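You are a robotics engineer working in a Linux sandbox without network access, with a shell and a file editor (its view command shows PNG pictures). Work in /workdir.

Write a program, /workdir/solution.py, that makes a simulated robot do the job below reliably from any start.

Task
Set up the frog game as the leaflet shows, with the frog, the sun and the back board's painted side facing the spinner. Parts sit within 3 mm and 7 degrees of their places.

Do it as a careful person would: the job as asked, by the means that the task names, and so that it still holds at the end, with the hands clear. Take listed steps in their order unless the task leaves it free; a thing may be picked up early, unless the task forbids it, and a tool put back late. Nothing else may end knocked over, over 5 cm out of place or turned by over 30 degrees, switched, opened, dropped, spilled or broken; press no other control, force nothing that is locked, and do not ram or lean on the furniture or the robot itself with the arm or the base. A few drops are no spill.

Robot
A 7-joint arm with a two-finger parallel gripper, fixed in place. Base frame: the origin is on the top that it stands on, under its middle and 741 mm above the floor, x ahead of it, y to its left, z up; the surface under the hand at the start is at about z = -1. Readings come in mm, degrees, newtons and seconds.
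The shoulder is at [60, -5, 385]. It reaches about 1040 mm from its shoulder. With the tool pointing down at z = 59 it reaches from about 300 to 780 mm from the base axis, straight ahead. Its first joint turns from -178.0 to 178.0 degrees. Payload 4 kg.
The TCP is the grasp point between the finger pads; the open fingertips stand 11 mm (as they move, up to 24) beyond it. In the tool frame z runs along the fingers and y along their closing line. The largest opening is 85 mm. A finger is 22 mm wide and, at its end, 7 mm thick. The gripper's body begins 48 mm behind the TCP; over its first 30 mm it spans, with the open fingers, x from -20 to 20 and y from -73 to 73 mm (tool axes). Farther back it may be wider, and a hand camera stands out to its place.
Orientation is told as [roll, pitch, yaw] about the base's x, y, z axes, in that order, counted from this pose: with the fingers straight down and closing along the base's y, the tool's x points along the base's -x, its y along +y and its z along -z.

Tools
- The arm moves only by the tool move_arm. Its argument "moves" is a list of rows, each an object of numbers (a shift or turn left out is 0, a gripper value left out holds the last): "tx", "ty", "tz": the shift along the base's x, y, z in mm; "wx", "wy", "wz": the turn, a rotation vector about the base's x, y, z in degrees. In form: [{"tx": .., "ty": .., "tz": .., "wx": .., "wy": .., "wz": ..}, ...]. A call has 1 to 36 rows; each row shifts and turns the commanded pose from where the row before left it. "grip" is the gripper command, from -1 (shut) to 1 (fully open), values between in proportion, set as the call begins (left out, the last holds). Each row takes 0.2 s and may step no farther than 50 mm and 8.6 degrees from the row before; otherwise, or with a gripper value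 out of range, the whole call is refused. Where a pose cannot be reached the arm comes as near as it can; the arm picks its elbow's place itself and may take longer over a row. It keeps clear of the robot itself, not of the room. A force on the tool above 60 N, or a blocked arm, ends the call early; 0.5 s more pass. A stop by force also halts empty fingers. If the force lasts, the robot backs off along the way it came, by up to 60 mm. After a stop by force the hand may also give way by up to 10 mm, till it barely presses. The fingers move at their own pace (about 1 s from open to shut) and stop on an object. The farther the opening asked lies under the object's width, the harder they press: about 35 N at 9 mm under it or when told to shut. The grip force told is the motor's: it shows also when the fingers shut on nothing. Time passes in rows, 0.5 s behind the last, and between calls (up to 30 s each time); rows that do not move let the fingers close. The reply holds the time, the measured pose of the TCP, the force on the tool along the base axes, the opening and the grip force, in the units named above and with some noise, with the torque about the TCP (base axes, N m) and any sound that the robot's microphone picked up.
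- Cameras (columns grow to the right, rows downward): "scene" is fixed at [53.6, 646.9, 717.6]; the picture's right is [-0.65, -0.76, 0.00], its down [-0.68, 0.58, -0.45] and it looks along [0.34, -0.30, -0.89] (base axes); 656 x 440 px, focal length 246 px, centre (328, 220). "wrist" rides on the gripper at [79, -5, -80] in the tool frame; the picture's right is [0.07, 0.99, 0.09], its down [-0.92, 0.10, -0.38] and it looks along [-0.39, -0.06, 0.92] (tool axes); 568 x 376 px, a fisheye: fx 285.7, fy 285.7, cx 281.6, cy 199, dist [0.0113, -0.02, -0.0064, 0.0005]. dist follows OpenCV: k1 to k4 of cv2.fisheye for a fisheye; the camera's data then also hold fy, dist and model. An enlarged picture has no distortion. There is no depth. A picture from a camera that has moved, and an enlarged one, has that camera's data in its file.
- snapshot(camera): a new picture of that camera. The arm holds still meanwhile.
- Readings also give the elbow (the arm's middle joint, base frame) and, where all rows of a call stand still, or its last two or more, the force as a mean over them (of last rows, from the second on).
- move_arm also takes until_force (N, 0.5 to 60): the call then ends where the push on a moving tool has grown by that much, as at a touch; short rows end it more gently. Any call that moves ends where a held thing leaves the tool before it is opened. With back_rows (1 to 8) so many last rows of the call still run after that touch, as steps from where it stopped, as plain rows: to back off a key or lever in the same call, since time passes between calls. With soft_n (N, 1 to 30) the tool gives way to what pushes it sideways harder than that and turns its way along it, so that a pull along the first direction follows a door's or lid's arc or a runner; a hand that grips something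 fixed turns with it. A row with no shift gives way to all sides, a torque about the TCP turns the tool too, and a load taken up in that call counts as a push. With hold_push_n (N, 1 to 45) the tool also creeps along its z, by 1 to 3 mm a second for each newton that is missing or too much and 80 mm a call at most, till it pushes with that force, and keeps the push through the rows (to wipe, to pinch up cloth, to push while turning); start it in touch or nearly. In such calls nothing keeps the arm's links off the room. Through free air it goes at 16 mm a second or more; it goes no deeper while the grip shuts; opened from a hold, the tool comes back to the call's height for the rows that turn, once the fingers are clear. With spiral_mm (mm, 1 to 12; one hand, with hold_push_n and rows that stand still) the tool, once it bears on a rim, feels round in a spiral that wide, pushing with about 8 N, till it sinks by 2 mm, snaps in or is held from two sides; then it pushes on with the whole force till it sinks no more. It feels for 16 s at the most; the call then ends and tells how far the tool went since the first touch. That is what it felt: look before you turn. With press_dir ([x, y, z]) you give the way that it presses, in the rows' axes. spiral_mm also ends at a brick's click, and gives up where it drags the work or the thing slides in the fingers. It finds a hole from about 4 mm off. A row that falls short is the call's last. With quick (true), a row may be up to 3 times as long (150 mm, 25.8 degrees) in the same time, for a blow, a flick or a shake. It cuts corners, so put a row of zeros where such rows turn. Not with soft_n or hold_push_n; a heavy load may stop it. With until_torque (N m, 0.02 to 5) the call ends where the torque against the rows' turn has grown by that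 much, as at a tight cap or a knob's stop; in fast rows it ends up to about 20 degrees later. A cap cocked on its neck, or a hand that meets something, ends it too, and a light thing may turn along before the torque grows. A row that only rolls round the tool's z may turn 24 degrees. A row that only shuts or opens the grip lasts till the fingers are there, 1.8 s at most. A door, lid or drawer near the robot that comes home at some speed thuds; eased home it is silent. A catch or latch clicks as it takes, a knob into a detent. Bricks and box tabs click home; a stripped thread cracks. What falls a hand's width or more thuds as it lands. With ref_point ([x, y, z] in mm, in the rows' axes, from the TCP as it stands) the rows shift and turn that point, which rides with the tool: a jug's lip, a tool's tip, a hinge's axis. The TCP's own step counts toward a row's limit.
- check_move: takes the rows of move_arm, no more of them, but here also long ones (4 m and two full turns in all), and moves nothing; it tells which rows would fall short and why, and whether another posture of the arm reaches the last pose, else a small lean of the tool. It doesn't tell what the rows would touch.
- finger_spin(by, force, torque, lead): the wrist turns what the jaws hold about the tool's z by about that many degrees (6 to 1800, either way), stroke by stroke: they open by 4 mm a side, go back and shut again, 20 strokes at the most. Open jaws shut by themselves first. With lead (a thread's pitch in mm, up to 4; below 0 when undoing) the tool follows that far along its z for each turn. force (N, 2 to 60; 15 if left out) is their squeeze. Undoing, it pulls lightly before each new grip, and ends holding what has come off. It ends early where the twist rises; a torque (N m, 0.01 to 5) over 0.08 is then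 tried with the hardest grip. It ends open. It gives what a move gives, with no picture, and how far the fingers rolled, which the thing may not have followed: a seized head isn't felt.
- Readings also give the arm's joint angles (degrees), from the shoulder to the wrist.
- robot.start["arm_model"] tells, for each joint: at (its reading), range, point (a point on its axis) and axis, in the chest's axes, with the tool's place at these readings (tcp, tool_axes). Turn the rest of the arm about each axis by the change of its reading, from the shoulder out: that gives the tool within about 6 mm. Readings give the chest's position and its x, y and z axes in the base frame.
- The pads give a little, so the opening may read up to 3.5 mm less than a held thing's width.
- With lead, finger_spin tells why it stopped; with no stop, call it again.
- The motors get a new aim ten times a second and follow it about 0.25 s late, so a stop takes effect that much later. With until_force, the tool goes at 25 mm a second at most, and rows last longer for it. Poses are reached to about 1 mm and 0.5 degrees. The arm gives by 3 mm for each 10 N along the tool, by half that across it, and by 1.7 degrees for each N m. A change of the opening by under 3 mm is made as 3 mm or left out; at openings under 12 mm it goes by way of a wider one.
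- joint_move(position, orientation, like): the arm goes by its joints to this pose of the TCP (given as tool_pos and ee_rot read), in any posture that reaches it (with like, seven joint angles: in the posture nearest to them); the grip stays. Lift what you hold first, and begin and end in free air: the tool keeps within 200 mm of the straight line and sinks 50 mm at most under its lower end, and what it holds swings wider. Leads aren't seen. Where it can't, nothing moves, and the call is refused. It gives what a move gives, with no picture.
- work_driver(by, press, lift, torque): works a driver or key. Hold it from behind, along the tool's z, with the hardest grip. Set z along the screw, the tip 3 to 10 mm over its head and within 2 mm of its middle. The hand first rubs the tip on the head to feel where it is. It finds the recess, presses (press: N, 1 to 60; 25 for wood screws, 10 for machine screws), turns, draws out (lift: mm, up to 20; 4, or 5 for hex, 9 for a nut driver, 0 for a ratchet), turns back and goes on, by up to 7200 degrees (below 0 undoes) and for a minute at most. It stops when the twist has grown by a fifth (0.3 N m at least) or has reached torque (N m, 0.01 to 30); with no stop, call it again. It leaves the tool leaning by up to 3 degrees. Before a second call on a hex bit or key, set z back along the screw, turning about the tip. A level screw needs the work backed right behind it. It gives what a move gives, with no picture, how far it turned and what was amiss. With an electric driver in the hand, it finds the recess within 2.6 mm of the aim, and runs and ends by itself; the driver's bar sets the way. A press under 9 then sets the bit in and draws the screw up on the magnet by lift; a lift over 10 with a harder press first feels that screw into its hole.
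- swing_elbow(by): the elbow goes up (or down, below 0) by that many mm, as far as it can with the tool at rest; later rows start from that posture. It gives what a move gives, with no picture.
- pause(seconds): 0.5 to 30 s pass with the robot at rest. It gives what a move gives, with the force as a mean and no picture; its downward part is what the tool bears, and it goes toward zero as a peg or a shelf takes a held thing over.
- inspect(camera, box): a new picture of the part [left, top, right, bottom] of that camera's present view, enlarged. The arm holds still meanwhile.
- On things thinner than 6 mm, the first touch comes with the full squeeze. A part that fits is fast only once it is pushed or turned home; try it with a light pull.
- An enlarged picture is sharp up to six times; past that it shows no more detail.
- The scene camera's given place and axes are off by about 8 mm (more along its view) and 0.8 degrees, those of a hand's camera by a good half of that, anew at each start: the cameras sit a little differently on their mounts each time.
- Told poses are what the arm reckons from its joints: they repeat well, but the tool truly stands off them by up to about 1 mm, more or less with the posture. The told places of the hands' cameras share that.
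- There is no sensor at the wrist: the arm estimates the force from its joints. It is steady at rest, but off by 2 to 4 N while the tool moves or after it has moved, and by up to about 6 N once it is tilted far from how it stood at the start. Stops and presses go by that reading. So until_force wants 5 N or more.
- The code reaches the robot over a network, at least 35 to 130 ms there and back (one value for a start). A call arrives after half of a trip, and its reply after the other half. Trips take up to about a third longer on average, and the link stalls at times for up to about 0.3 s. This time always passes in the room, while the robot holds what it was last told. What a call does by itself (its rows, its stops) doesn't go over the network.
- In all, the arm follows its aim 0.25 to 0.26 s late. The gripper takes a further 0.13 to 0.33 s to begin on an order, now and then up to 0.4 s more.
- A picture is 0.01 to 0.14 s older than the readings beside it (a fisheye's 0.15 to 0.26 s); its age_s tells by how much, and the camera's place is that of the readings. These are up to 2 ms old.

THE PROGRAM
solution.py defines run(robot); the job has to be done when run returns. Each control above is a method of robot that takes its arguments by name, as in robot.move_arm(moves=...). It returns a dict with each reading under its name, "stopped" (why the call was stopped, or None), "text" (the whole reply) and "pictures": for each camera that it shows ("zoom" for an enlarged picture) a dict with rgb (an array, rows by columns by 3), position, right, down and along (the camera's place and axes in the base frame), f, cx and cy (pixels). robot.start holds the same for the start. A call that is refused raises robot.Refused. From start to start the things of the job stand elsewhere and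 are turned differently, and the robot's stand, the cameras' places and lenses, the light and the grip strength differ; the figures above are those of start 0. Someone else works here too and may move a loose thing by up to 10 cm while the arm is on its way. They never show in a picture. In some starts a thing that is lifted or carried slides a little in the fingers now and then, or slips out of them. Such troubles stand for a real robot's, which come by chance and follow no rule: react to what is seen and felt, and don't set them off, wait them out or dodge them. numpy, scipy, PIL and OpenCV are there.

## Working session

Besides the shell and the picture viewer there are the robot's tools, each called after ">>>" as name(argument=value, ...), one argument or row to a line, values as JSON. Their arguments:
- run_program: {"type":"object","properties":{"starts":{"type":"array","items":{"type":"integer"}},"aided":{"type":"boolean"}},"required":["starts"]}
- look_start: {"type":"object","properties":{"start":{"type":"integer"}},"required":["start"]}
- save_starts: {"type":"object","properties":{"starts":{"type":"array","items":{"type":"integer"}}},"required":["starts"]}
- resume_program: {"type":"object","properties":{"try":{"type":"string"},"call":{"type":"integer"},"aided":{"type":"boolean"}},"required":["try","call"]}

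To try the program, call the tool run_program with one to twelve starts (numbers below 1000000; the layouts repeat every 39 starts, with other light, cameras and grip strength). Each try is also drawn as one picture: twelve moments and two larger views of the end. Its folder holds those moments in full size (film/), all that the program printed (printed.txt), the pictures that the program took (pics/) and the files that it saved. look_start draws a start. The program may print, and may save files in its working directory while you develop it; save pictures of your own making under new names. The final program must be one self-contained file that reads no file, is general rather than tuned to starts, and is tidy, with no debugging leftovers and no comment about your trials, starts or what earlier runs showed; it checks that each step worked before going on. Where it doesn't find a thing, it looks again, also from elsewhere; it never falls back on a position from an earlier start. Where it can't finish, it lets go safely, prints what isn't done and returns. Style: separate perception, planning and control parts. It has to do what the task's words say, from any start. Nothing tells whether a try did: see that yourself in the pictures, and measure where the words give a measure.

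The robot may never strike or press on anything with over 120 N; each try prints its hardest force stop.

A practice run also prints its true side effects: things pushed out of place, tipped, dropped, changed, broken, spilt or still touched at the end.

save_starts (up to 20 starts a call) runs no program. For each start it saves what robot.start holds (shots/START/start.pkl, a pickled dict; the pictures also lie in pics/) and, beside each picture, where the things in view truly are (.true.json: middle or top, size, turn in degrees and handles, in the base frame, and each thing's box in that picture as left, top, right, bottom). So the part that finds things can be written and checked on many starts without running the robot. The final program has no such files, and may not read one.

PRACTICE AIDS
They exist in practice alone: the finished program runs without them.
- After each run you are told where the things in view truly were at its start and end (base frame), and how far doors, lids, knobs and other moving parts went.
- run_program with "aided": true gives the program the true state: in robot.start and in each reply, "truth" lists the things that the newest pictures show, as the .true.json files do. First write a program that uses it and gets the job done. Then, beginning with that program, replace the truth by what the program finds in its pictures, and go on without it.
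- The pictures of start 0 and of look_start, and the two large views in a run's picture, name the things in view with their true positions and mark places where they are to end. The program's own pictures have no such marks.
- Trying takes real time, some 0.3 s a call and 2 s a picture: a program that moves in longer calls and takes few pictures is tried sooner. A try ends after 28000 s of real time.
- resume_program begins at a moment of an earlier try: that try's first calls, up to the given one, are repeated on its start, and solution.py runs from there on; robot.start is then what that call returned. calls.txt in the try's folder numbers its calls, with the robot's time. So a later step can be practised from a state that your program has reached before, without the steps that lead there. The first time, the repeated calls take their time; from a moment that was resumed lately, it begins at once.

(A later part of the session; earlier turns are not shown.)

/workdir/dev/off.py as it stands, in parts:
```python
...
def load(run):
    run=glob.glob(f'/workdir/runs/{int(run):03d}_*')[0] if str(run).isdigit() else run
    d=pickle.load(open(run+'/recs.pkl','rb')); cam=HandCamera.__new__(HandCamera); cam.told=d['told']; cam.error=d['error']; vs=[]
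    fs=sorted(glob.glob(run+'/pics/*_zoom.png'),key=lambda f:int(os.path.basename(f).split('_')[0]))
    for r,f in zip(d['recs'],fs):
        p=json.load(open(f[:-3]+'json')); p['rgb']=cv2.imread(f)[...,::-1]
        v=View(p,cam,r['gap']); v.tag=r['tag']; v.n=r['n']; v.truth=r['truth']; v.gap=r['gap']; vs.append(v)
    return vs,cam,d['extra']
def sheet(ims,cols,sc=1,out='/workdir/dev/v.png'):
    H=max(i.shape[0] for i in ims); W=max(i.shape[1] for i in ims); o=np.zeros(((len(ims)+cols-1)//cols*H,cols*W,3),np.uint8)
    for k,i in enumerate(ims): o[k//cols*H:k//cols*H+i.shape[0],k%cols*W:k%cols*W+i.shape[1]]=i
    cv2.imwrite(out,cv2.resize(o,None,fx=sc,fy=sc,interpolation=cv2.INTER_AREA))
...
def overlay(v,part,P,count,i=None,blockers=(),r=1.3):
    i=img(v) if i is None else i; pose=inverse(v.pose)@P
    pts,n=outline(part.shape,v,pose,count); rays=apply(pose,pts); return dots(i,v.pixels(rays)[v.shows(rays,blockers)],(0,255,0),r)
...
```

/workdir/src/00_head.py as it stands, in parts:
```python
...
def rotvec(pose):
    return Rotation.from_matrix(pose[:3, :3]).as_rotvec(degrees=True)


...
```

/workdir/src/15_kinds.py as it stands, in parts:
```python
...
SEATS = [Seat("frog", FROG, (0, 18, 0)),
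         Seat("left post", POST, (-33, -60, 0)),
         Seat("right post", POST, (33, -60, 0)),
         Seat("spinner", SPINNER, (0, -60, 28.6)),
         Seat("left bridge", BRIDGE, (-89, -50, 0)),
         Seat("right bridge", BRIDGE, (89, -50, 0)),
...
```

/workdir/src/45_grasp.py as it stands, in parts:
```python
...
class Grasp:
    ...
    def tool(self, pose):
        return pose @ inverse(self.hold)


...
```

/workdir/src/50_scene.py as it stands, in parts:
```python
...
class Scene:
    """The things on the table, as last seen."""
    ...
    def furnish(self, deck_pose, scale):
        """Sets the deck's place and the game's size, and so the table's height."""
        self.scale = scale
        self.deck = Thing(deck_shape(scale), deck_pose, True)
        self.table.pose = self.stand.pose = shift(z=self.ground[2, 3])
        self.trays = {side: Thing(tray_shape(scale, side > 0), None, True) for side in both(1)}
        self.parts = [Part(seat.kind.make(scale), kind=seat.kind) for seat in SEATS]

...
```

```bash
cd /workdir/runs && grep "move_\|joint" 013_start4/log.txt | grep -v check | cut -c1-190 | sed 's/F \[[^]]*\]//' | tail -7; grep "check w" 013_start4/log.txt | sed 's/row [0-9, ]*(/(/' | cut -c1-120 | sed -n '1,3p;12p'; grep "^[=!]" 013_start11/log.txt | grep "held\|lower\|fill\|!\|pick" | cut -c1-150 | sed 's/ 0.0s//;s/ \+/ /g'
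cd ../dev; cat >> off.py <<'E'
def load2(run):
    vs,cam,ex=load('/workdir/runs/'+run); cam.wood=ex['wood']; return {v.n:v for v in vs},ex['calls']
def scene_of(c):
    d=c['scene']; sc=Scene(); sc.furnish(d['deck'],d['scale']); sc.leaflet.pose=d['leaflet']
    for k,t in d['trays'].items(): sc.trays[k].pose=t
    for p,P in zip(sc.parts,d['parts']): p.pose=P
    sc.filled={s:sc.parts[d['filled'][s.name]] for s in SEATS if s.name in d['filled']}
    return sc
def six(P): return np.r_[P[:3,3],rotvec(P)].round(1)
E
cat > held.py <<'E'
from off import *
ims=[]
for a in sys.argv[1:]:
    run,*ns=a.split(':'); V,C=load2(run); last={}
    for c in C:
        if c['kind']=='held' and (not ns or str(c['n']) in ns): last[c['n'] if ns else c['part']]=c
    for c in last.values():
        v=V[c['views'][0]]; p=scene_of(c).parts[c['part']]; ims.append(overlay(v,p,v.tool@c['pose'],len(p.shape.pieces),r=1.1))
sheet(ims,4,.75)
E
python3 held.py 013_start11
```

```text
  #496 648.0 move_ {'moves': 7} [418.5, -51.9, 148.3] [0.2, -3.7, -139.1]  gap 28.4 0.1 J [ 11  35  24 120 -20  32  68] 
  #500 651.6 move_ {'moves': 8} [318.4, -172.7, 149.7] [-6.6, 24.1, -143.4]  gap 28.4 0.1 J [-59  35  -2 129 -44  33 136] 
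  #504 656.0 move_ {'moves': 10} [272.9, -188.1, 218.6] [-2.2, -21.7, -133.3]  gap 28.4 0.1 J [  4  24  33 128  11  41  64] 
  #505 658.2 joint {} [273.6, -188.2, 219.3] [-1.9, -21.9, -133.4]  gap 28.4 0.1 J [-20  22   0 127  28  45  45] 
  #509 663.3 move_ {'moves': 15} [97.5, -269.4, 161.5] [27.7, 33.2, -153.1]  gap 28.4 0.1 J [-159   51  -43  140  -33   14  176] 
  #510 680.1 joint {} [97.9, -269.6, 161.5] [27.5, 33.3, -153.5]  gap 28.4 0.0 J [-130   40   -3  141  -70   40 -144] 
  #538 687.7 move_ {'moves': 8} [98.0, -269.8, 300.1] [27.4, 33.2, -153.6]  gap 28.4 0.0 J [-107   13   24  135  -49   65 -176] 
  #513 check would fall short: (row 7: joint 6, 7 at its end (1 is at the shoulder); short by 11.0 mm and 7.0 degrees; a
  #514 check would fall short: (row 6: joint 6, 7 at its end (1 is at the shoulder); short by 4.0 mm and 3.0 degrees; an
  #515 check would fall short: (row 7: joint 6, 7 at its end (1 is at the shoulder); short by 11.0 mm and 7.0 degrees; a
  #524 check would fall short: (row 6: joint 6, 7 at its end (1 is at the shoulder); short by 5.0 mm and 4.0 degrees; an
= choose cost 0.6 (0, 9, 13.3) (1, 0, 0) gcost 0.0 open 61 pick [682. 10. 36. 3. -7. 25.] put [569. -2. 73. 6. 4. 121.]
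= fit_held frog [-0.3 -0.2 -0.2 0.1 -0.5 0.6] sup=0.99
= pick gap 48.4 width 47.6
= fit_held frog [-1.2 0. 0.5 0.5 4.1 0.5] sup=0.98
= lower 1.3
= fill frog miss [0.3 0.3]
= choose cost 0.1 (0, 0, 25) (1, 0, 0) gcost 0.0 open 26 pick [341. -8. 51. -0. 0. -47.] put [545. 11. 87. -0. 0. -71.]
= fit_held post [-1. -0.1 1.2 0. -4.6 0. ] sup=0.84
= pick gap 13.3 width 13.1
= fit_held post [ 0.3 -0. 0. -0. 5.4 0. ] sup=1.00
= lower 1.0
= fill left post miss [0.9 0.2]
= choose cost 3.4 (0, 0, 25) (0, 1, 0) gcost 0.0 open 28 pick [709. 16. 46. -1. -30. -1.] put [339. -1. 85. 15. -26. 31.]
= fit_held post [-1.6 -0.1 1.2 -0. 0.2 0. ] sup=1.00
= pick gap 14.9 width 14.9
= fit_held post [-0.9 0. 1. -0. 0.5 0. ] sup=1.00
= lower -0.9
= fill right post miss [0.5 0.2]
= choose cost 0.0 (0, 0, 0) (0, 1, 0) gcost 0.0 open 39 pick [291. -3. 34. -0. -0. 16.] put [516. 10. 85. -0. 0. 20.]
= fit_held spinner [-0.2 -0.1 0.4 -0.1 -0.3 0.1] sup=0.97
= pick gap 25.1 width 25.6
= fit_held spinner [ 0.2 0. -0.2 -0.1 0.1 -0.1] sup=0.99
= lower -0.7
= choose cost 1.1 (0, 0, 0) (0, 1, 0) gcost 0.0 open 39 pick [597. 13. 84. -4. 14. 17.] put [595. 13. 84. -4. 14. 17.]
= fit_held spinner [-0.3 -0.1 -0.1 -0. 0.4 -0.5] sup=0.88
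= pick gap 25.7 width 25.6
= fit_held spinner [ 0. -0. 0. -0. 0.1 -0. ] sup=0.99
= lower -1.0
= fill spinner miss [1.3 0.4]
= choose cost 0.2 (0, 0, 37) (0, 1, 0) gcost 0.0 open 28 pick [682. 20. 59. 0. -0. 104.] put [598. 12. 96. -0. 0. 18.]
= fit_held bridge [-0.1 -0.1 -1. 0. -1.1 -0. ] sup=0.93
= pick gap 14.9 width 14.9
= fit_held bridge [-1. 0. -0.8 0.1 4.1 0. ] sup=1.00
= lower 1.0
= fill left bridge miss [0.9 0.3]
= choose cost 5.0 (0, 0, 8) (1, 0, 0) gcost 1.0 open 66 pick [723. 21. 32. 2. -7. 13.] put [462. 1. 68. 7. 4. 119.]
= fit_held bridge [-1.2 -0.1 0.7 -0.1 -0.5 -0.1] sup=0.85
= pick gap 53.3 width 53.2
= fit_held bridge [-0. -0. 0.1 -0. 0.2 0. ] sup=0.84
= lower 0.3
= fill right bridge miss [0.8 0.1]
= choose cost 1.0 (0, 0, 60) (0, 1, 0) gcost 0.0 open 26 pick [289. -25. 78. 0. -0. -21.] put [ 575. -2. 114. -0. 0. -148.]
= fit_held back board [ 0.2 -0.3 1.3 -0.2 -1.1 -0.1] sup=0.95
= pick gap 13.3 width 13.1
= fit_held back board [-0.7 0.1 -1.7 0. 1. 0.1] sup=0.99
= lower 1.3
= fill back board miss [1.3 0.6]
= choose cost 0.4 (0, 0, 48) (0, 1, 0) gcost 0.0 open 21 pick [ 376. -17. 70. 0. 0. -129.] put [575. -3. 177. -0. 0. 32.]
= fit_held sun [ 1. -0.2 -1. -0.1 -0.9 0.1] sup=1.00
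= pick gap 7.8 width 7.7
! insert failed #374: it slipped out of the fingers
= choose cost 3.8 (0, 0, 39.5) (np.float64(0.9659258262890683), np.float64(0.0), np.float64(-0.25881904510252074)) gcost 3.0 open 60 pick [312. -3. 
= fit_held 0.1s sun [ 0.8 -0.1 -1.3 0.2 -0.2 -0.1] sup=0.73
= pick gap 45.3 width 46.6
= fit_held sun [-0.8 0. 1. 0.2 0.3 0.1] sup=0.99
= lower -1.6
= choose cost 11.8 (0, 0, 39.5) (np.float64(0.9659258262890683), np.float64(0.0), np.float64(0.25881904510252074)) gcost 3.5 open 60 pick [593. 10. 
= fit_held sun [ 0.5 -0.2 -0.9 0.2 -0.1 -0.2] sup=0.93
= pick gap 45.3 width 46.6
= fit_held sun [-0.2 -0. 0.4 0.1 -0.5 0.1] sup=0.96
= lower -0.5
= fill sun miss [0.3 1.1]
```

View /workdir/dev/v.png

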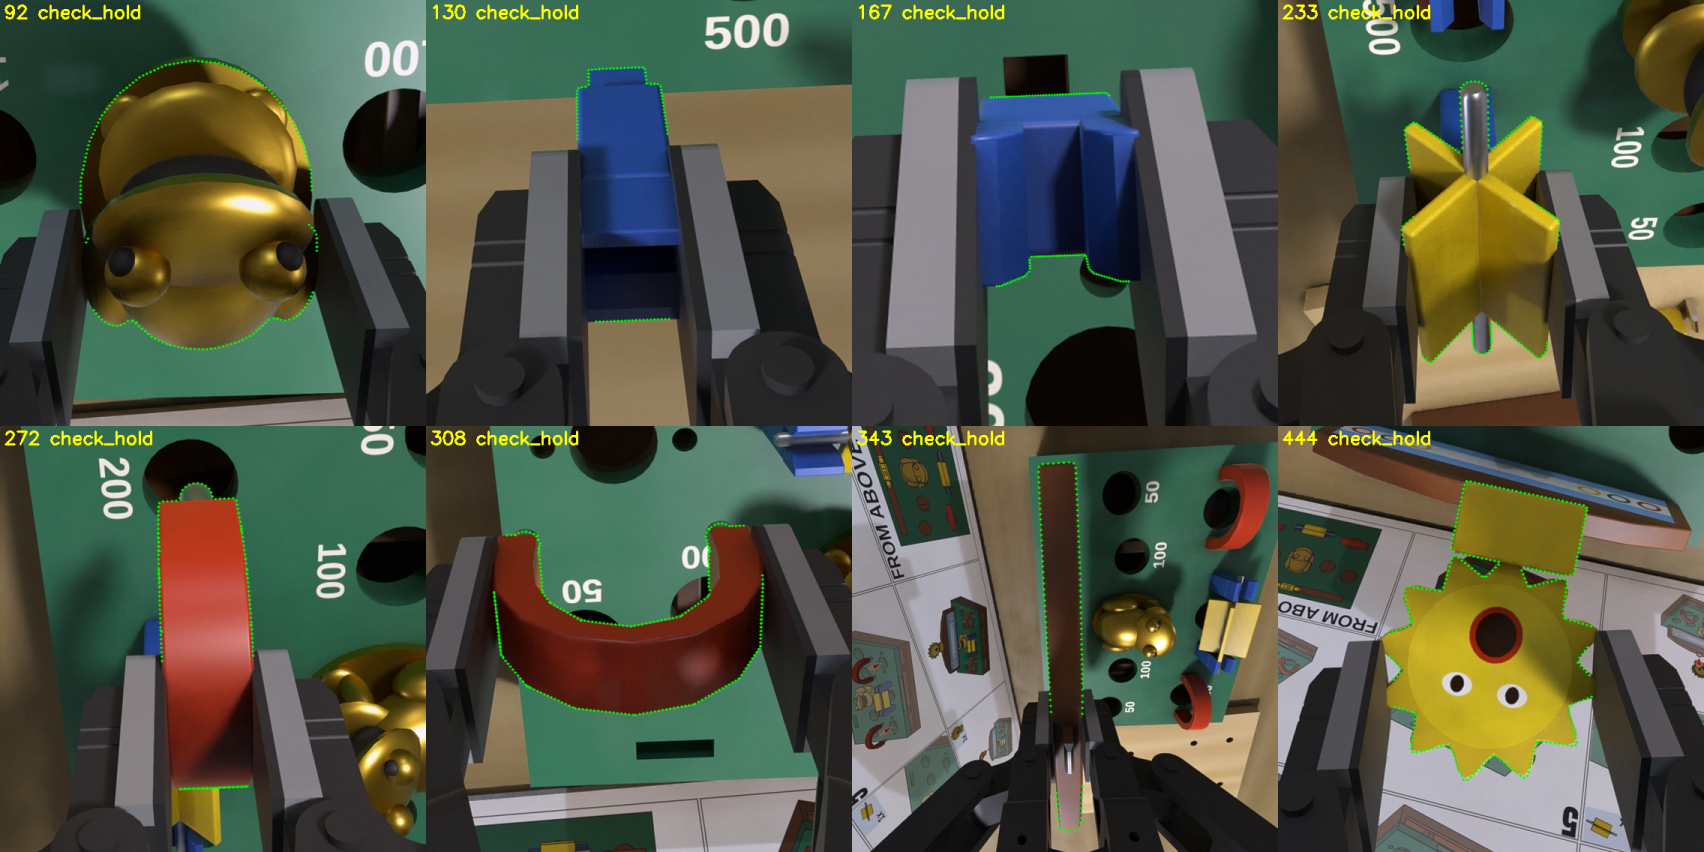

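```bash
cd /workdir && wc -l src/* dev/*.py && cat src/00_head.py src/10_models.py src/15_kinds.py
```

```text
   110 src/00_head.py
   290 src/10_models.py
    87 src/15_kinds.py
   259 src/20_camera.py
   313 src/30_parts.py
   147 src/40_motion.py
   143 src/45_grasp.py
    70 src/50_scene.py
   124 src/60_arm.py
   171 src/65_scout.py
   202 src/70_job.py
    65 dev/ba0.py
    64 dev/ba1.py
    40 dev/collect.py
    12 dev/ed.py
    50 dev/exp_arm.py
     9 dev/held.py
    78 dev/hooks.py
    51 dev/lib0.py
    12 dev/mont.py
    63 dev/off.py
     9 dev/recs.py
    18 dev/rect.py
    21 dev/sheet.py
     6 dev/t1.py
     7 dev/t2.py
    10 dev/t3.py
    24 dev/t4.py
    16 dev/t5.py
    14 dev/t6.py
    26 dev/t7.py
    22 dev/t8.py
    13 dev/t9.py
  2546 total
"""Sets up the frog game in the leaflet's order: frog, posts, spinner, bridges, back board, sun.

Parts of this file: geometry, models, perception, planning, control, and the job itself.
Poses are 4 x 4 matrices, in mm; angles are in degrees.
"""
import functools
import heapq
import itertools
from dataclasses import dataclass, replace

import cv2
import numpy as np
from scipy.ndimage import gaussian_filter1d
from scipy.spatial import ConvexHull
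from scipy.spatial.transform import Rotation


class StepFailed(Exception):
    """A step did not give the result that it should."""


class PartLost(StepFailed):
    """A part cannot be found or taken, so trying again is of no use."""


# ======================================================================================
# Geometry
# ======================================================================================

def shift(x=0.0, y=0.0, z=0.0):
    pose = np.eye(4)
    pose[:3, 3] = x, y, z
    return pose


def turn(x=0.0, y=0.0, z=0.0):
    """The turn by a rotation vector."""
    pose = np.eye(4)
    pose[:3, :3] = cv2.Rodrigues(np.radians([float(x), float(y), float(z)]))[0]
    return pose


def nudge(six):
    """The pose made of a shift (three numbers) and a rotation vector (three more)."""
    pose = turn(*six[3:6])
    pose[:3, 3] = six[:3]
    return pose


def rotvec(pose):
    return Rotation.from_matrix(pose[:3, :3]).as_rotvec(degrees=True)


def inverse(pose):
    back = np.eye(4)
    back[:3, :3] = pose[:3, :3].T
    back[:3, 3] = -pose[:3, :3].T @ pose[:3, 3]
    return back


def apply(pose, points):
    return np.asarray(points, float) @ pose[:3, :3].T + pose[:3, 3]


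def unit(vectors):
    vectors = np.asarray(vectors, float)
    return vectors / np.maximum(np.linalg.norm(vectors, axis=-1, keepdims=True), 1e-12)


def moved(pose, six):
    """The pose shifted along, and turned on the spot about, the axes that it is given in."""
    result = turn(*six[3:6]) @ pose
    result[:3, 3] = pose[:3, 3] + six[:3]
    return result


def raised(pose, height):
    return shift(z=height) @ pose


def difference(first, second):
    """Distance and angle between two poses."""
    between = inverse(first) @ second
    return np.linalg.norm(between[:3, 3]), np.linalg.norm(rotvec(between))


def wrap(angle):
    return (angle + 180.0) % 360.0 - 180.0


def heading(vector):
    return np.degrees(np.arctan2(vector[1], vector[0]))


def angle_between(first, second):
    return np.degrees(np.arccos(np.clip(unit(first) @ unit(second), -1.0, 1.0)))


def swing(start, end):
    """The shortest turn that takes one direction into another."""
    axis = np.cross(start, end)
    if np.linalg.norm(axis) < 1e-9:
        axis = np.cross(start, [0.0, 1.0, 0.0] if abs(start[1]) < 0.9 else [1.0, 0.0, 0.0])
    return turn(*unit(axis) * angle_between(start, end))


UP = np.array([0.0, 0.0, 1.0])
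FINGERS_DOWN = turn(y=180)


# ======================================================================================
# Models: the game's pieces at their nominal size, and the hand
# ======================================================================================
# A part's origin is where it bears on its seat; z is up and its front looks along -y.

def box(xs, ys, zs, bevel=0.0):
    """Corners of a box between the given pairs of limits."""
    limits = np.sort(np.array([xs, ys, zs], float), axis=1)
    corners = []
    for axis in range(3 if bevel else 1):
        inset = limits + [bevel, -bevel]
        inset[axis] = limits[axis]
        corners += itertools.product(*inset)
    return np.array(corners)


def both(half):
    return -half, half


def prism(outline, thickness):
    """An outline of (x, z) pairs, drawn out along y."""
    return np.array([(x, y, z) for x, z in outline for y in both(thickness / 2)], float)


def ring(count):
    angles = np.arange(count) * 2 * np.pi / count
    return np.c_[np.cos(angles), np.sin(angles)]


def column(section, levels, x=0.0):
    """A section of (x, y) pairs, stacked at levels of (height, x factor, y factor)."""
    return np.array([(x + a * u, b * v, z) for z, a, b in levels for u, v in section], float)


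def ellipsoid(centre, radii, pitch=0.0):
    levels = [(np.sin(a), np.cos(a), np.cos(a)) for a in np.radians(np.arange(-81, 82, 18))]
    return apply(shift(*centre) @ turn(x=pitch), column(ring(20), levels) * radii)


SQUARE = [(1, 1), (-1, 1), (-1, -1), (1, -1)]
PEG = 13.0


def peg(section, half_x, half_y, x=0.0):
    return column(section, [(0, half_x, half_y), (3 - PEG, half_x, half_y),
                            (-PEG, half_x - 1.7, half_y - 1.7)], x)


class Shape:
    """A union of convex pieces. The first ones wear the thing's paint; the trim does not."""

    def __init__(self, painted, trim=(), pegs=(), scale=1.0):
        self.pieces = [np.asarray(p, float) * scale for p in (*painted, *trim, *pegs)]
        self.scale = scale
        self.painted = len(painted)
        self.unsunk = len(painted) + len(trim)
        self.corners = np.vstack(self.pieces)
        self.starts = np.cumsum([0] + [len(p) for p in self.pieces])
        self.bounds = np.array([(p.min(axis=0), p.max(axis=0)) for p in self.pieces])
        body = self.bounds[:self.painted]
        self.middle = (body.min(axis=(0, 1)) + body.max(axis=(0, 1))) / 2
        self.radius = np.linalg.norm(self.corners - self.middle, axis=1).max()

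    def planes(self):
        return [np.unique(ConvexHull(p).equations.round(4), axis=0) for p in self.pieces]

    def skin(self):
        """Points a few mm apart all over the surface."""
        points = []
        for piece in self.pieces:
            spacing = 2.5 if np.ptp(piece, axis=0).min() < 32 else 7.0
            cloud = []
            for a, b, c in piece[ConvexHull(piece).simplices]:
                count = int(max(np.linalg.norm([b - a, c - a, c - b], axis=1)) / spacing) + 1
                i, j = np.triu_indices(count + 1)
                cloud.append(a + np.outer(i, b - a) / count + np.outer(j - i, c - a) / count)
            cloud = np.vstack(cloud)
            points.append(cloud[np.unique(np.round(cloud / spacing), axis=0, return_index=True)[1]])
        return np.vstack(points)

    def rests(self):
        """The poses in which the shape lies firmly on a level top at the origin."""
        centre = np.average(self.bounds.mean(axis=1), axis=0,
                            weights=[ConvexHull(piece).volume for piece in self.pieces])
        downs = []
        facets = ConvexHull(self.corners - centre).equations
        for down in facets[np.argsort(-facets[:, 3]), :3]:
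            tipped = unit(apply(swing(UP, down), np.c_[ring(72) * 0.3, np.ones(72)]))
            heights = ((self.corners - centre) @ np.vstack([down, tipped]).T).max(axis=0)
            if heights.argmin() == 0 and all(angle_between(down, other) > 20 for other in downs):
                downs.append(down)
        poses = [swing(down, -UP) @ shift(*-self.middle) for down in downs]
        return [raised(pose, -apply(pose, self.corners)[:, 2].min()) for pose in poses]

    def distance(self, other, pose, enough):
        """About how far another shape at a pose is from this one (below 0: inside), up to enough."""
        corners = apply(pose, other.corners)
        apart = np.maximum(self.bounds[:, 0] - corners.max(axis=0),
                           corners.min(axis=0) - self.bounds[:, 1]).max(axis=1)
        near = np.flatnonzero(apart < enough)
        points = apply(pose, other.skin) if len(near) else None
        for index in near:
            (low, high), planes = self.bounds[index], self.planes[index]
            close = points[np.all((points > low - enough) & (points < high + enough), axis=1)]
            if len(close):
                enough = min(enough, (close @ planes[:, :3].T + planes[:, 3]).max(axis=1).min())
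        return enough

    def hides(self, eye, points, margin):
        """Which points are out of the eye's sight behind the shape, grown by a margin."""
        hidden = np.zeros(len(points), bool)
        for planes in self.planes[:self.unsunk]:
            start = planes[:, :3] @ eye + planes[:, 3] - margin
            slope = (points - eye) @ planes[:, :3].T
            cross = -start / np.where(np.abs(slope) < 1e-9, 1e-9, slope)
            enter = np.where(slope < 0, cross, 0.0).max(axis=1)
            leave = np.where(slope < 0, 1.0, cross).min(axis=1)
            hidden |= (enter > 0) & (enter < np.minimum(leave, 1.0))
        return hidden


@dataclass(eq=False)
class Thing:
    """A shape at its place in the base frame. A bulky one is a large, plain block."""
    shape: Shape
    pose: np.ndarray = None
    bulky: bool = False

    @property
    def middle(self):
        return apply(self.pose, self.shape.middle)

    @property
    def corners(self):
        return apply(self.pose, self.shape.corners)

    def hides(self, eye, points, margin=0.0):
        """Which points are out of the eye's sight behind this thing; what stands on it is not."""
        hidden = np.zeros(len(points), bool)
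        beside = np.cross(unit(points - eye), self.middle - eye)
        near = np.linalg.norm(beside, axis=1) < self.shape.radius + margin
        if near.any():
            local = inverse(self.pose)
            hidden[near] = self.shape.hides(apply(local, eye), apply(local, points[near]),
                                            -1.5 if self.bulky else margin)
        return hidden


def frog_shape(scale):
    painted = [column(ring(28), [(0, 26, 32.5), (4.5, 26, 32.5)]),
               ellipsoid((0, 6.7, 20.3), (18.2, 24.9, 13.2), -27),
               ellipsoid((0, -16.2, 22), (19.1, 17, 3.2), 10),
               ellipsoid((0, -11, 38.2), (19, 17.8, 3.5), -32)]
    for side in both(1):
        painted += [ellipsoid((side * 18.6, 11.2, 13.3), (6.8, 14.8, 9.1), -16),
                    ellipsoid((side * 10.9, -8.3, 43.7), (5.7, 5.7, 5.7)),
                    ellipsoid((side * 14, -16, 13), (3.6, 3.6, 10))]
    mouth = ellipsoid((0, -10, 30), (15, 13, 7))
    return Shape(painted, [mouth], [peg(ring(12), 4, 4, x) for x in both(14)], scale)


def post_shape(scale):
    painted = [box(both(7), both(8), (0, 26), 0.5)]
    for side in both(1):
        painted.append(np.vstack([box(both(7), (side * 2.9, side * 8), (25, 34.4), 0.5),
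                                  box(both(7), (side * 5.3, side * 8), (34, 38.1), 0.5)]))
    return Shape(painted, [], [peg(SQUARE, 5, 5)], scale)


def spinner_shape(scale):
    blades = [apply(turn(x=a), box(both(23.5), both(18), both(1.5), 0.4)) for a in both(45)]
    axle = apply(turn(y=90), column(ring(12), [(z, 2.3, 2.3) for z in both(43.8)]))
    return Shape(blades, [axle], [], scale)


def bridge_shape(scale):
    def section(inner):
        return box((inner, 28.5), both(8), both(0.5), 0.5) * [1, 1, 0]

    inners = [19.6, 20, 21.3, 23.1, 23.7, 23.1, 21.3, 20, 19.6]
    arch = [apply(shift(z=11.8) @ turn(y=-22.5 * i), section(r)) for i, r in enumerate(inners)]
    joints = [section(19.6), *arch, section(19.6) * [-1, 1, 1]]
    painted = [np.unique(np.vstack(pair), axis=0) for pair in zip(joints, joints[1:])]
    return Shape(painted, [], [peg(ring(12), 3.6, 3.6, x) for x in both(24)], scale)


def tenon():
    return peg(SQUARE, 7.8, 2.7) * [1, 1, -1]


def back_board_shape(scale):
    half = np.array([(110, 0), (110, 50), (76, 66), (30, 75.4)], float)
    inset = half - [(1, -1), (1, 0.6), (0.3, 1), (0.1, 1)]
    panel = np.vstack([prism(np.vstack([h, h * [-1, 1]]), t) for h, t in ((half, 11.7), (inset, 13.7))])
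    return Shape([panel], [tenon() + [0, 0, 75.3]], [peg(SQUARE, 15, 4, x) for x in both(70)], scale)


def sun_shape(scale):
    centre = shift(z=39.5)
    ray = prism([(-5, 19), (5, 19), (0.4, 25.8), (-0.4, 25.8), (0, 0)], 8)
    painted = [box(both(14), both(7), (0, 15.8), 0.5), apply(centre, prism(ring(24) * 20, 8))]
    painted += [apply(centre @ turn(y=30 * i), ray) for i in range(12)]
    return Shape(painted, [], [], scale)


DECK_HALF = (130.0, 100.0)
DECK_HEIGHT = 55.0
TRAY_HEIGHT = 16.0
# The deck's holes, each mirrored in x: (x, y, radius) and (x, y, half length, half width).
ROUND_HOLES = [(103, 30, 15), (56, 18, 15), (89, -50, 15), (0, -60, 15),
               (14, 18, 4.7), (65, -50, 4.3), (113, -50, 4.3)]
SQUARE_HOLES = [(70, 83, 15.7, 4.7), (33, -60, 5.7, 5.7)]


def deck_shape(scale):
    """The deck's origin is the middle of its top."""
    return Shape([box(both(DECK_HALF[0]), both(DECK_HALF[1]), (-DECK_HEIGHT, 0))], scale=scale)


def deck_rims():
    """Points on the rims of the deck's holes, and the way from each into its hole."""
    points, inward = [], []
    for x, y, radius in ROUND_HOLES:
        spokes = ring(24 if radius > 10 else 12)
        for mirrored in {x, -x}:
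            points.append(spokes * radius + [mirrored, y])
            inward.append(-spokes)
    for (x, y, *half), side, spoke in itertools.product(SQUARE_HOLES, both(1), ring(4)):
        along = np.outer(np.linspace(-0.6, 0.6, 4), spoke[::-1])
        points.append((spoke + along) * half + [side * x, y])
        inward.append(np.tile(-spoke, (4, 1)))
    return tuple(np.pad(np.vstack(rows), ((0, 0), (0, 1))) for rows in (points, inward))


def rectangle(half_x, half_y):
    return np.pad(np.multiply(SQUARE, [half_x, half_y]), ((0, 0), (0, 1)))


TRAY_TOP = rectangle(90, 125) + [0, 0, TRAY_HEIGHT]
LEAFLET_FACE = apply(turn(x=60), rectangle(210, 152.5) + [0, 152.5, 0])


def tray_shape(scale, holder):
    """A tray's origin is on the table; one of them bears a holder for the sun."""
    return Shape([np.vstack([TRAY_TOP, TRAY_TOP * [1, 1, 0]])],
                 [tenon() + [-25, 80, TRAY_HEIGHT]] * holder, scale=scale)


def leaflet_shape():
    """The room that the leaflet and its prop take up, from the middle of its lower edge."""
    room = np.vstack([LEAFLET_FACE, LEAFLET_FACE * [1, 1.3, 0]])
    return Shape([(room[:, None] + box(both(8), both(8), both(8))).reshape(-1, 3)])


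TABLE = Shape([box(both(1500), both(1500), (-200, 0))])
# Where the leaflet may stand, in the deck's frame, as long as it has not been seen.
UNSEEN = Shape([np.vstack([box((-300, 350), (90, 400), (-55, -54)), box((-300, 350), (225, 400), (200, 220))])])
STAND = Shape([box((-100, 142), (-120, 250), (0, 104)), column(ring(12), [(0, 60, 60), (450, 60, 60)], 60)])


def fingertip(gap):
    """How far the fingertips stand beyond the TCP: the fingers swing on parallel links."""
    return np.sqrt(57.5 ** 2 - (gap / 2 - 5.7) ** 2) - 33.0


@functools.lru_cache(maxsize=None)
def hand_shape(gap):
    """The hand in the tool frame, at an opening in whole mm."""
    tip, inner = fingertip(gap), gap / 2
    finger = [np.vstack([box(both(11), (inner, inner + 7.5), (tip - 37.5, tip - 4)),
                         box(both(7.5), (inner, inner + 7.5), (tip - 1, tip))]),
              box(both(7.5), (inner + 2, inner + 13.5), (tip - 42, tip - 6)),
              np.vstack([box(both(14), (inner + 2, inner + 14), (tip - 50, tip - 38)),
                         box(both(14), (inner + 21, inner + 32), (tip - 57, tip - 47)),
                         box(both(14), (25, 61 + gap / 9), (-90, -60 - gap / 4))]),
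              np.vstack([box(both(19.5), (inner + 2, inner + 13), (tip - 50, tip - 39)),
                         box(both(19.5), (7, 20), (-84, -72))])]
    body = [np.vstack([box(both(18), both(22), (-70, -62)),
                       column(ring(12), [(-86, 39, 44), (-135, 40, 44)])]),
            column(ring(12), [(-130, 47, 47), (-350, 52, 52)]),
            box((-72, -35), both(22), (-138, -88)),
            np.vstack([box((60, 108), both(24), (-118, -70)), box((35, 40), both(8), (-135, -120))]),
            box((40, 94), both(46), (-180, -143))]
    return Shape(finger + [piece * [1, -1, 1] for piece in finger] + body)


@dataclass(frozen=True)
class Grip:
    """A place to pinch a part: the point midway between the pads, their line and their gap.

    depths tell how far past the point the fingertips may go, the best first. Flat pads set a
    part square unless it is rounded.
    """
    point: tuple
    axis: tuple
    width: float
    depths: tuple
    cost: float = 0.0
    rounded: bool = False


@dataclass(eq=False)
class Kind:
    """A kind of part. symmetries are the turns that leave it the same.

    On a part whose outline is the same from both sides, marks holds (x, y, z) points that are
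    painted on the front, and as many plain ones.
    """
    name: str
    make: callable
    paint: str
    symmetries: list
    grips: list
    marks: tuple = None


ALONG, ACROSS = (1, 0, 0), (0, 1, 0)
ONE_WAY, TWO_WAYS = [turn()], [turn(), turn(z=180)]

FROG = Kind("frog", frog_shape, "gold", ONE_WAY,
            [Grip((0, 9, 13.3), ALONG, 51, (7, 4), rounded=True),
             Grip((0, -16, 30), ALONG, 38, (11, 6), 1.5, rounded=True)])
POST = Kind("post", post_shape, "blue", TWO_WAYS,
            [Grip((0, 0, 25), ALONG, 14, (6, 3, 0)), Grip((0, 0, 25), ACROSS, 16, (6, 3, 0))])
SPINNER = Kind("spinner", spinner_shape, "gold",
               [end @ turn(x=roll) for end in TWO_WAYS for roll in range(0, 360, 90)],
               [Grip((x, 0, 0), ACROSS, 27.4, (12, 8, 0), abs(x) / 10) for x in (0, -8, 8)]
               + [Grip((0, 0, 9.5), ALONG, 47, (5, 3), 0.5)])
BRIDGE = Kind("bridge", bridge_shape, "red", TWO_WAYS,
              [Grip((0, 0, 37), ACROSS, 16, (9, 5)), Grip((0, 0, 8), ALONG, 57, (5, 2.5, 0), 1.0)]
              + [Grip((x, 0, 29), ACROSS, 16, (8, 4), 1.5) for x in both(18)])
BACK_BOARD = Kind("back board", back_board_shape, "brown", ONE_WAY,
                  [Grip((x, 0, 60), ACROSS, 14, (12, 6), abs(x) / 15) for x in (0, -30, 30)],
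                  tuple([(x, -7, z) for x in range(-60, 61, 15)] for z in (41, 57)))
SUN = Kind("sun", sun_shape, "gold", ONE_WAY,
           [Grip((0, 0, 48), ACROSS, 8.3, (8, 2))]
           + [Grip((0, 0, 39.5), tuple(turn(y=a)[:3, 0]), 50, (9, 4, 0, -2), 2.0) for a in both(15)],
           tuple([(x, -4, z) for x in both(half) for z in (30.5, 32, 33.5)] for half in (1.5, 11)))


@dataclass(eq=False)
class Seat:
    """A place on the deck as the leaflet shows it: the part's origin in the deck's frame."""
    name: str
    kind: Kind
    place: tuple


SEATS = [Seat("frog", FROG, (0, 18, 0)),
         Seat("left post", POST, (-33, -60, 0)),
         Seat("right post", POST, (33, -60, 0)),
         Seat("spinner", SPINNER, (0, -60, 28.6)),
         Seat("left bridge", BRIDGE, (-89, -50, 0)),
         Seat("right bridge", BRIDGE, (89, -50, 0)),
         Seat("back board", BACK_BOARD, (0, 83, 0)),
         Seat("sun", SUN, (0, 83, 75.3))]


@dataclass(eq=False)
class Part(Thing):
    """One of the game's parts; its pose is None while its place is unknown."""
    kind: Kind = None
    last_seen: np.ndarray = None

    @property
    def surroundings(self):
        """Points that a close picture of the part should take in."""
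        return self.corners + box(both(12), both(12), both(12))[:, None]

    def lose(self):
        self.last_seen, self.pose = self.middle, None
```

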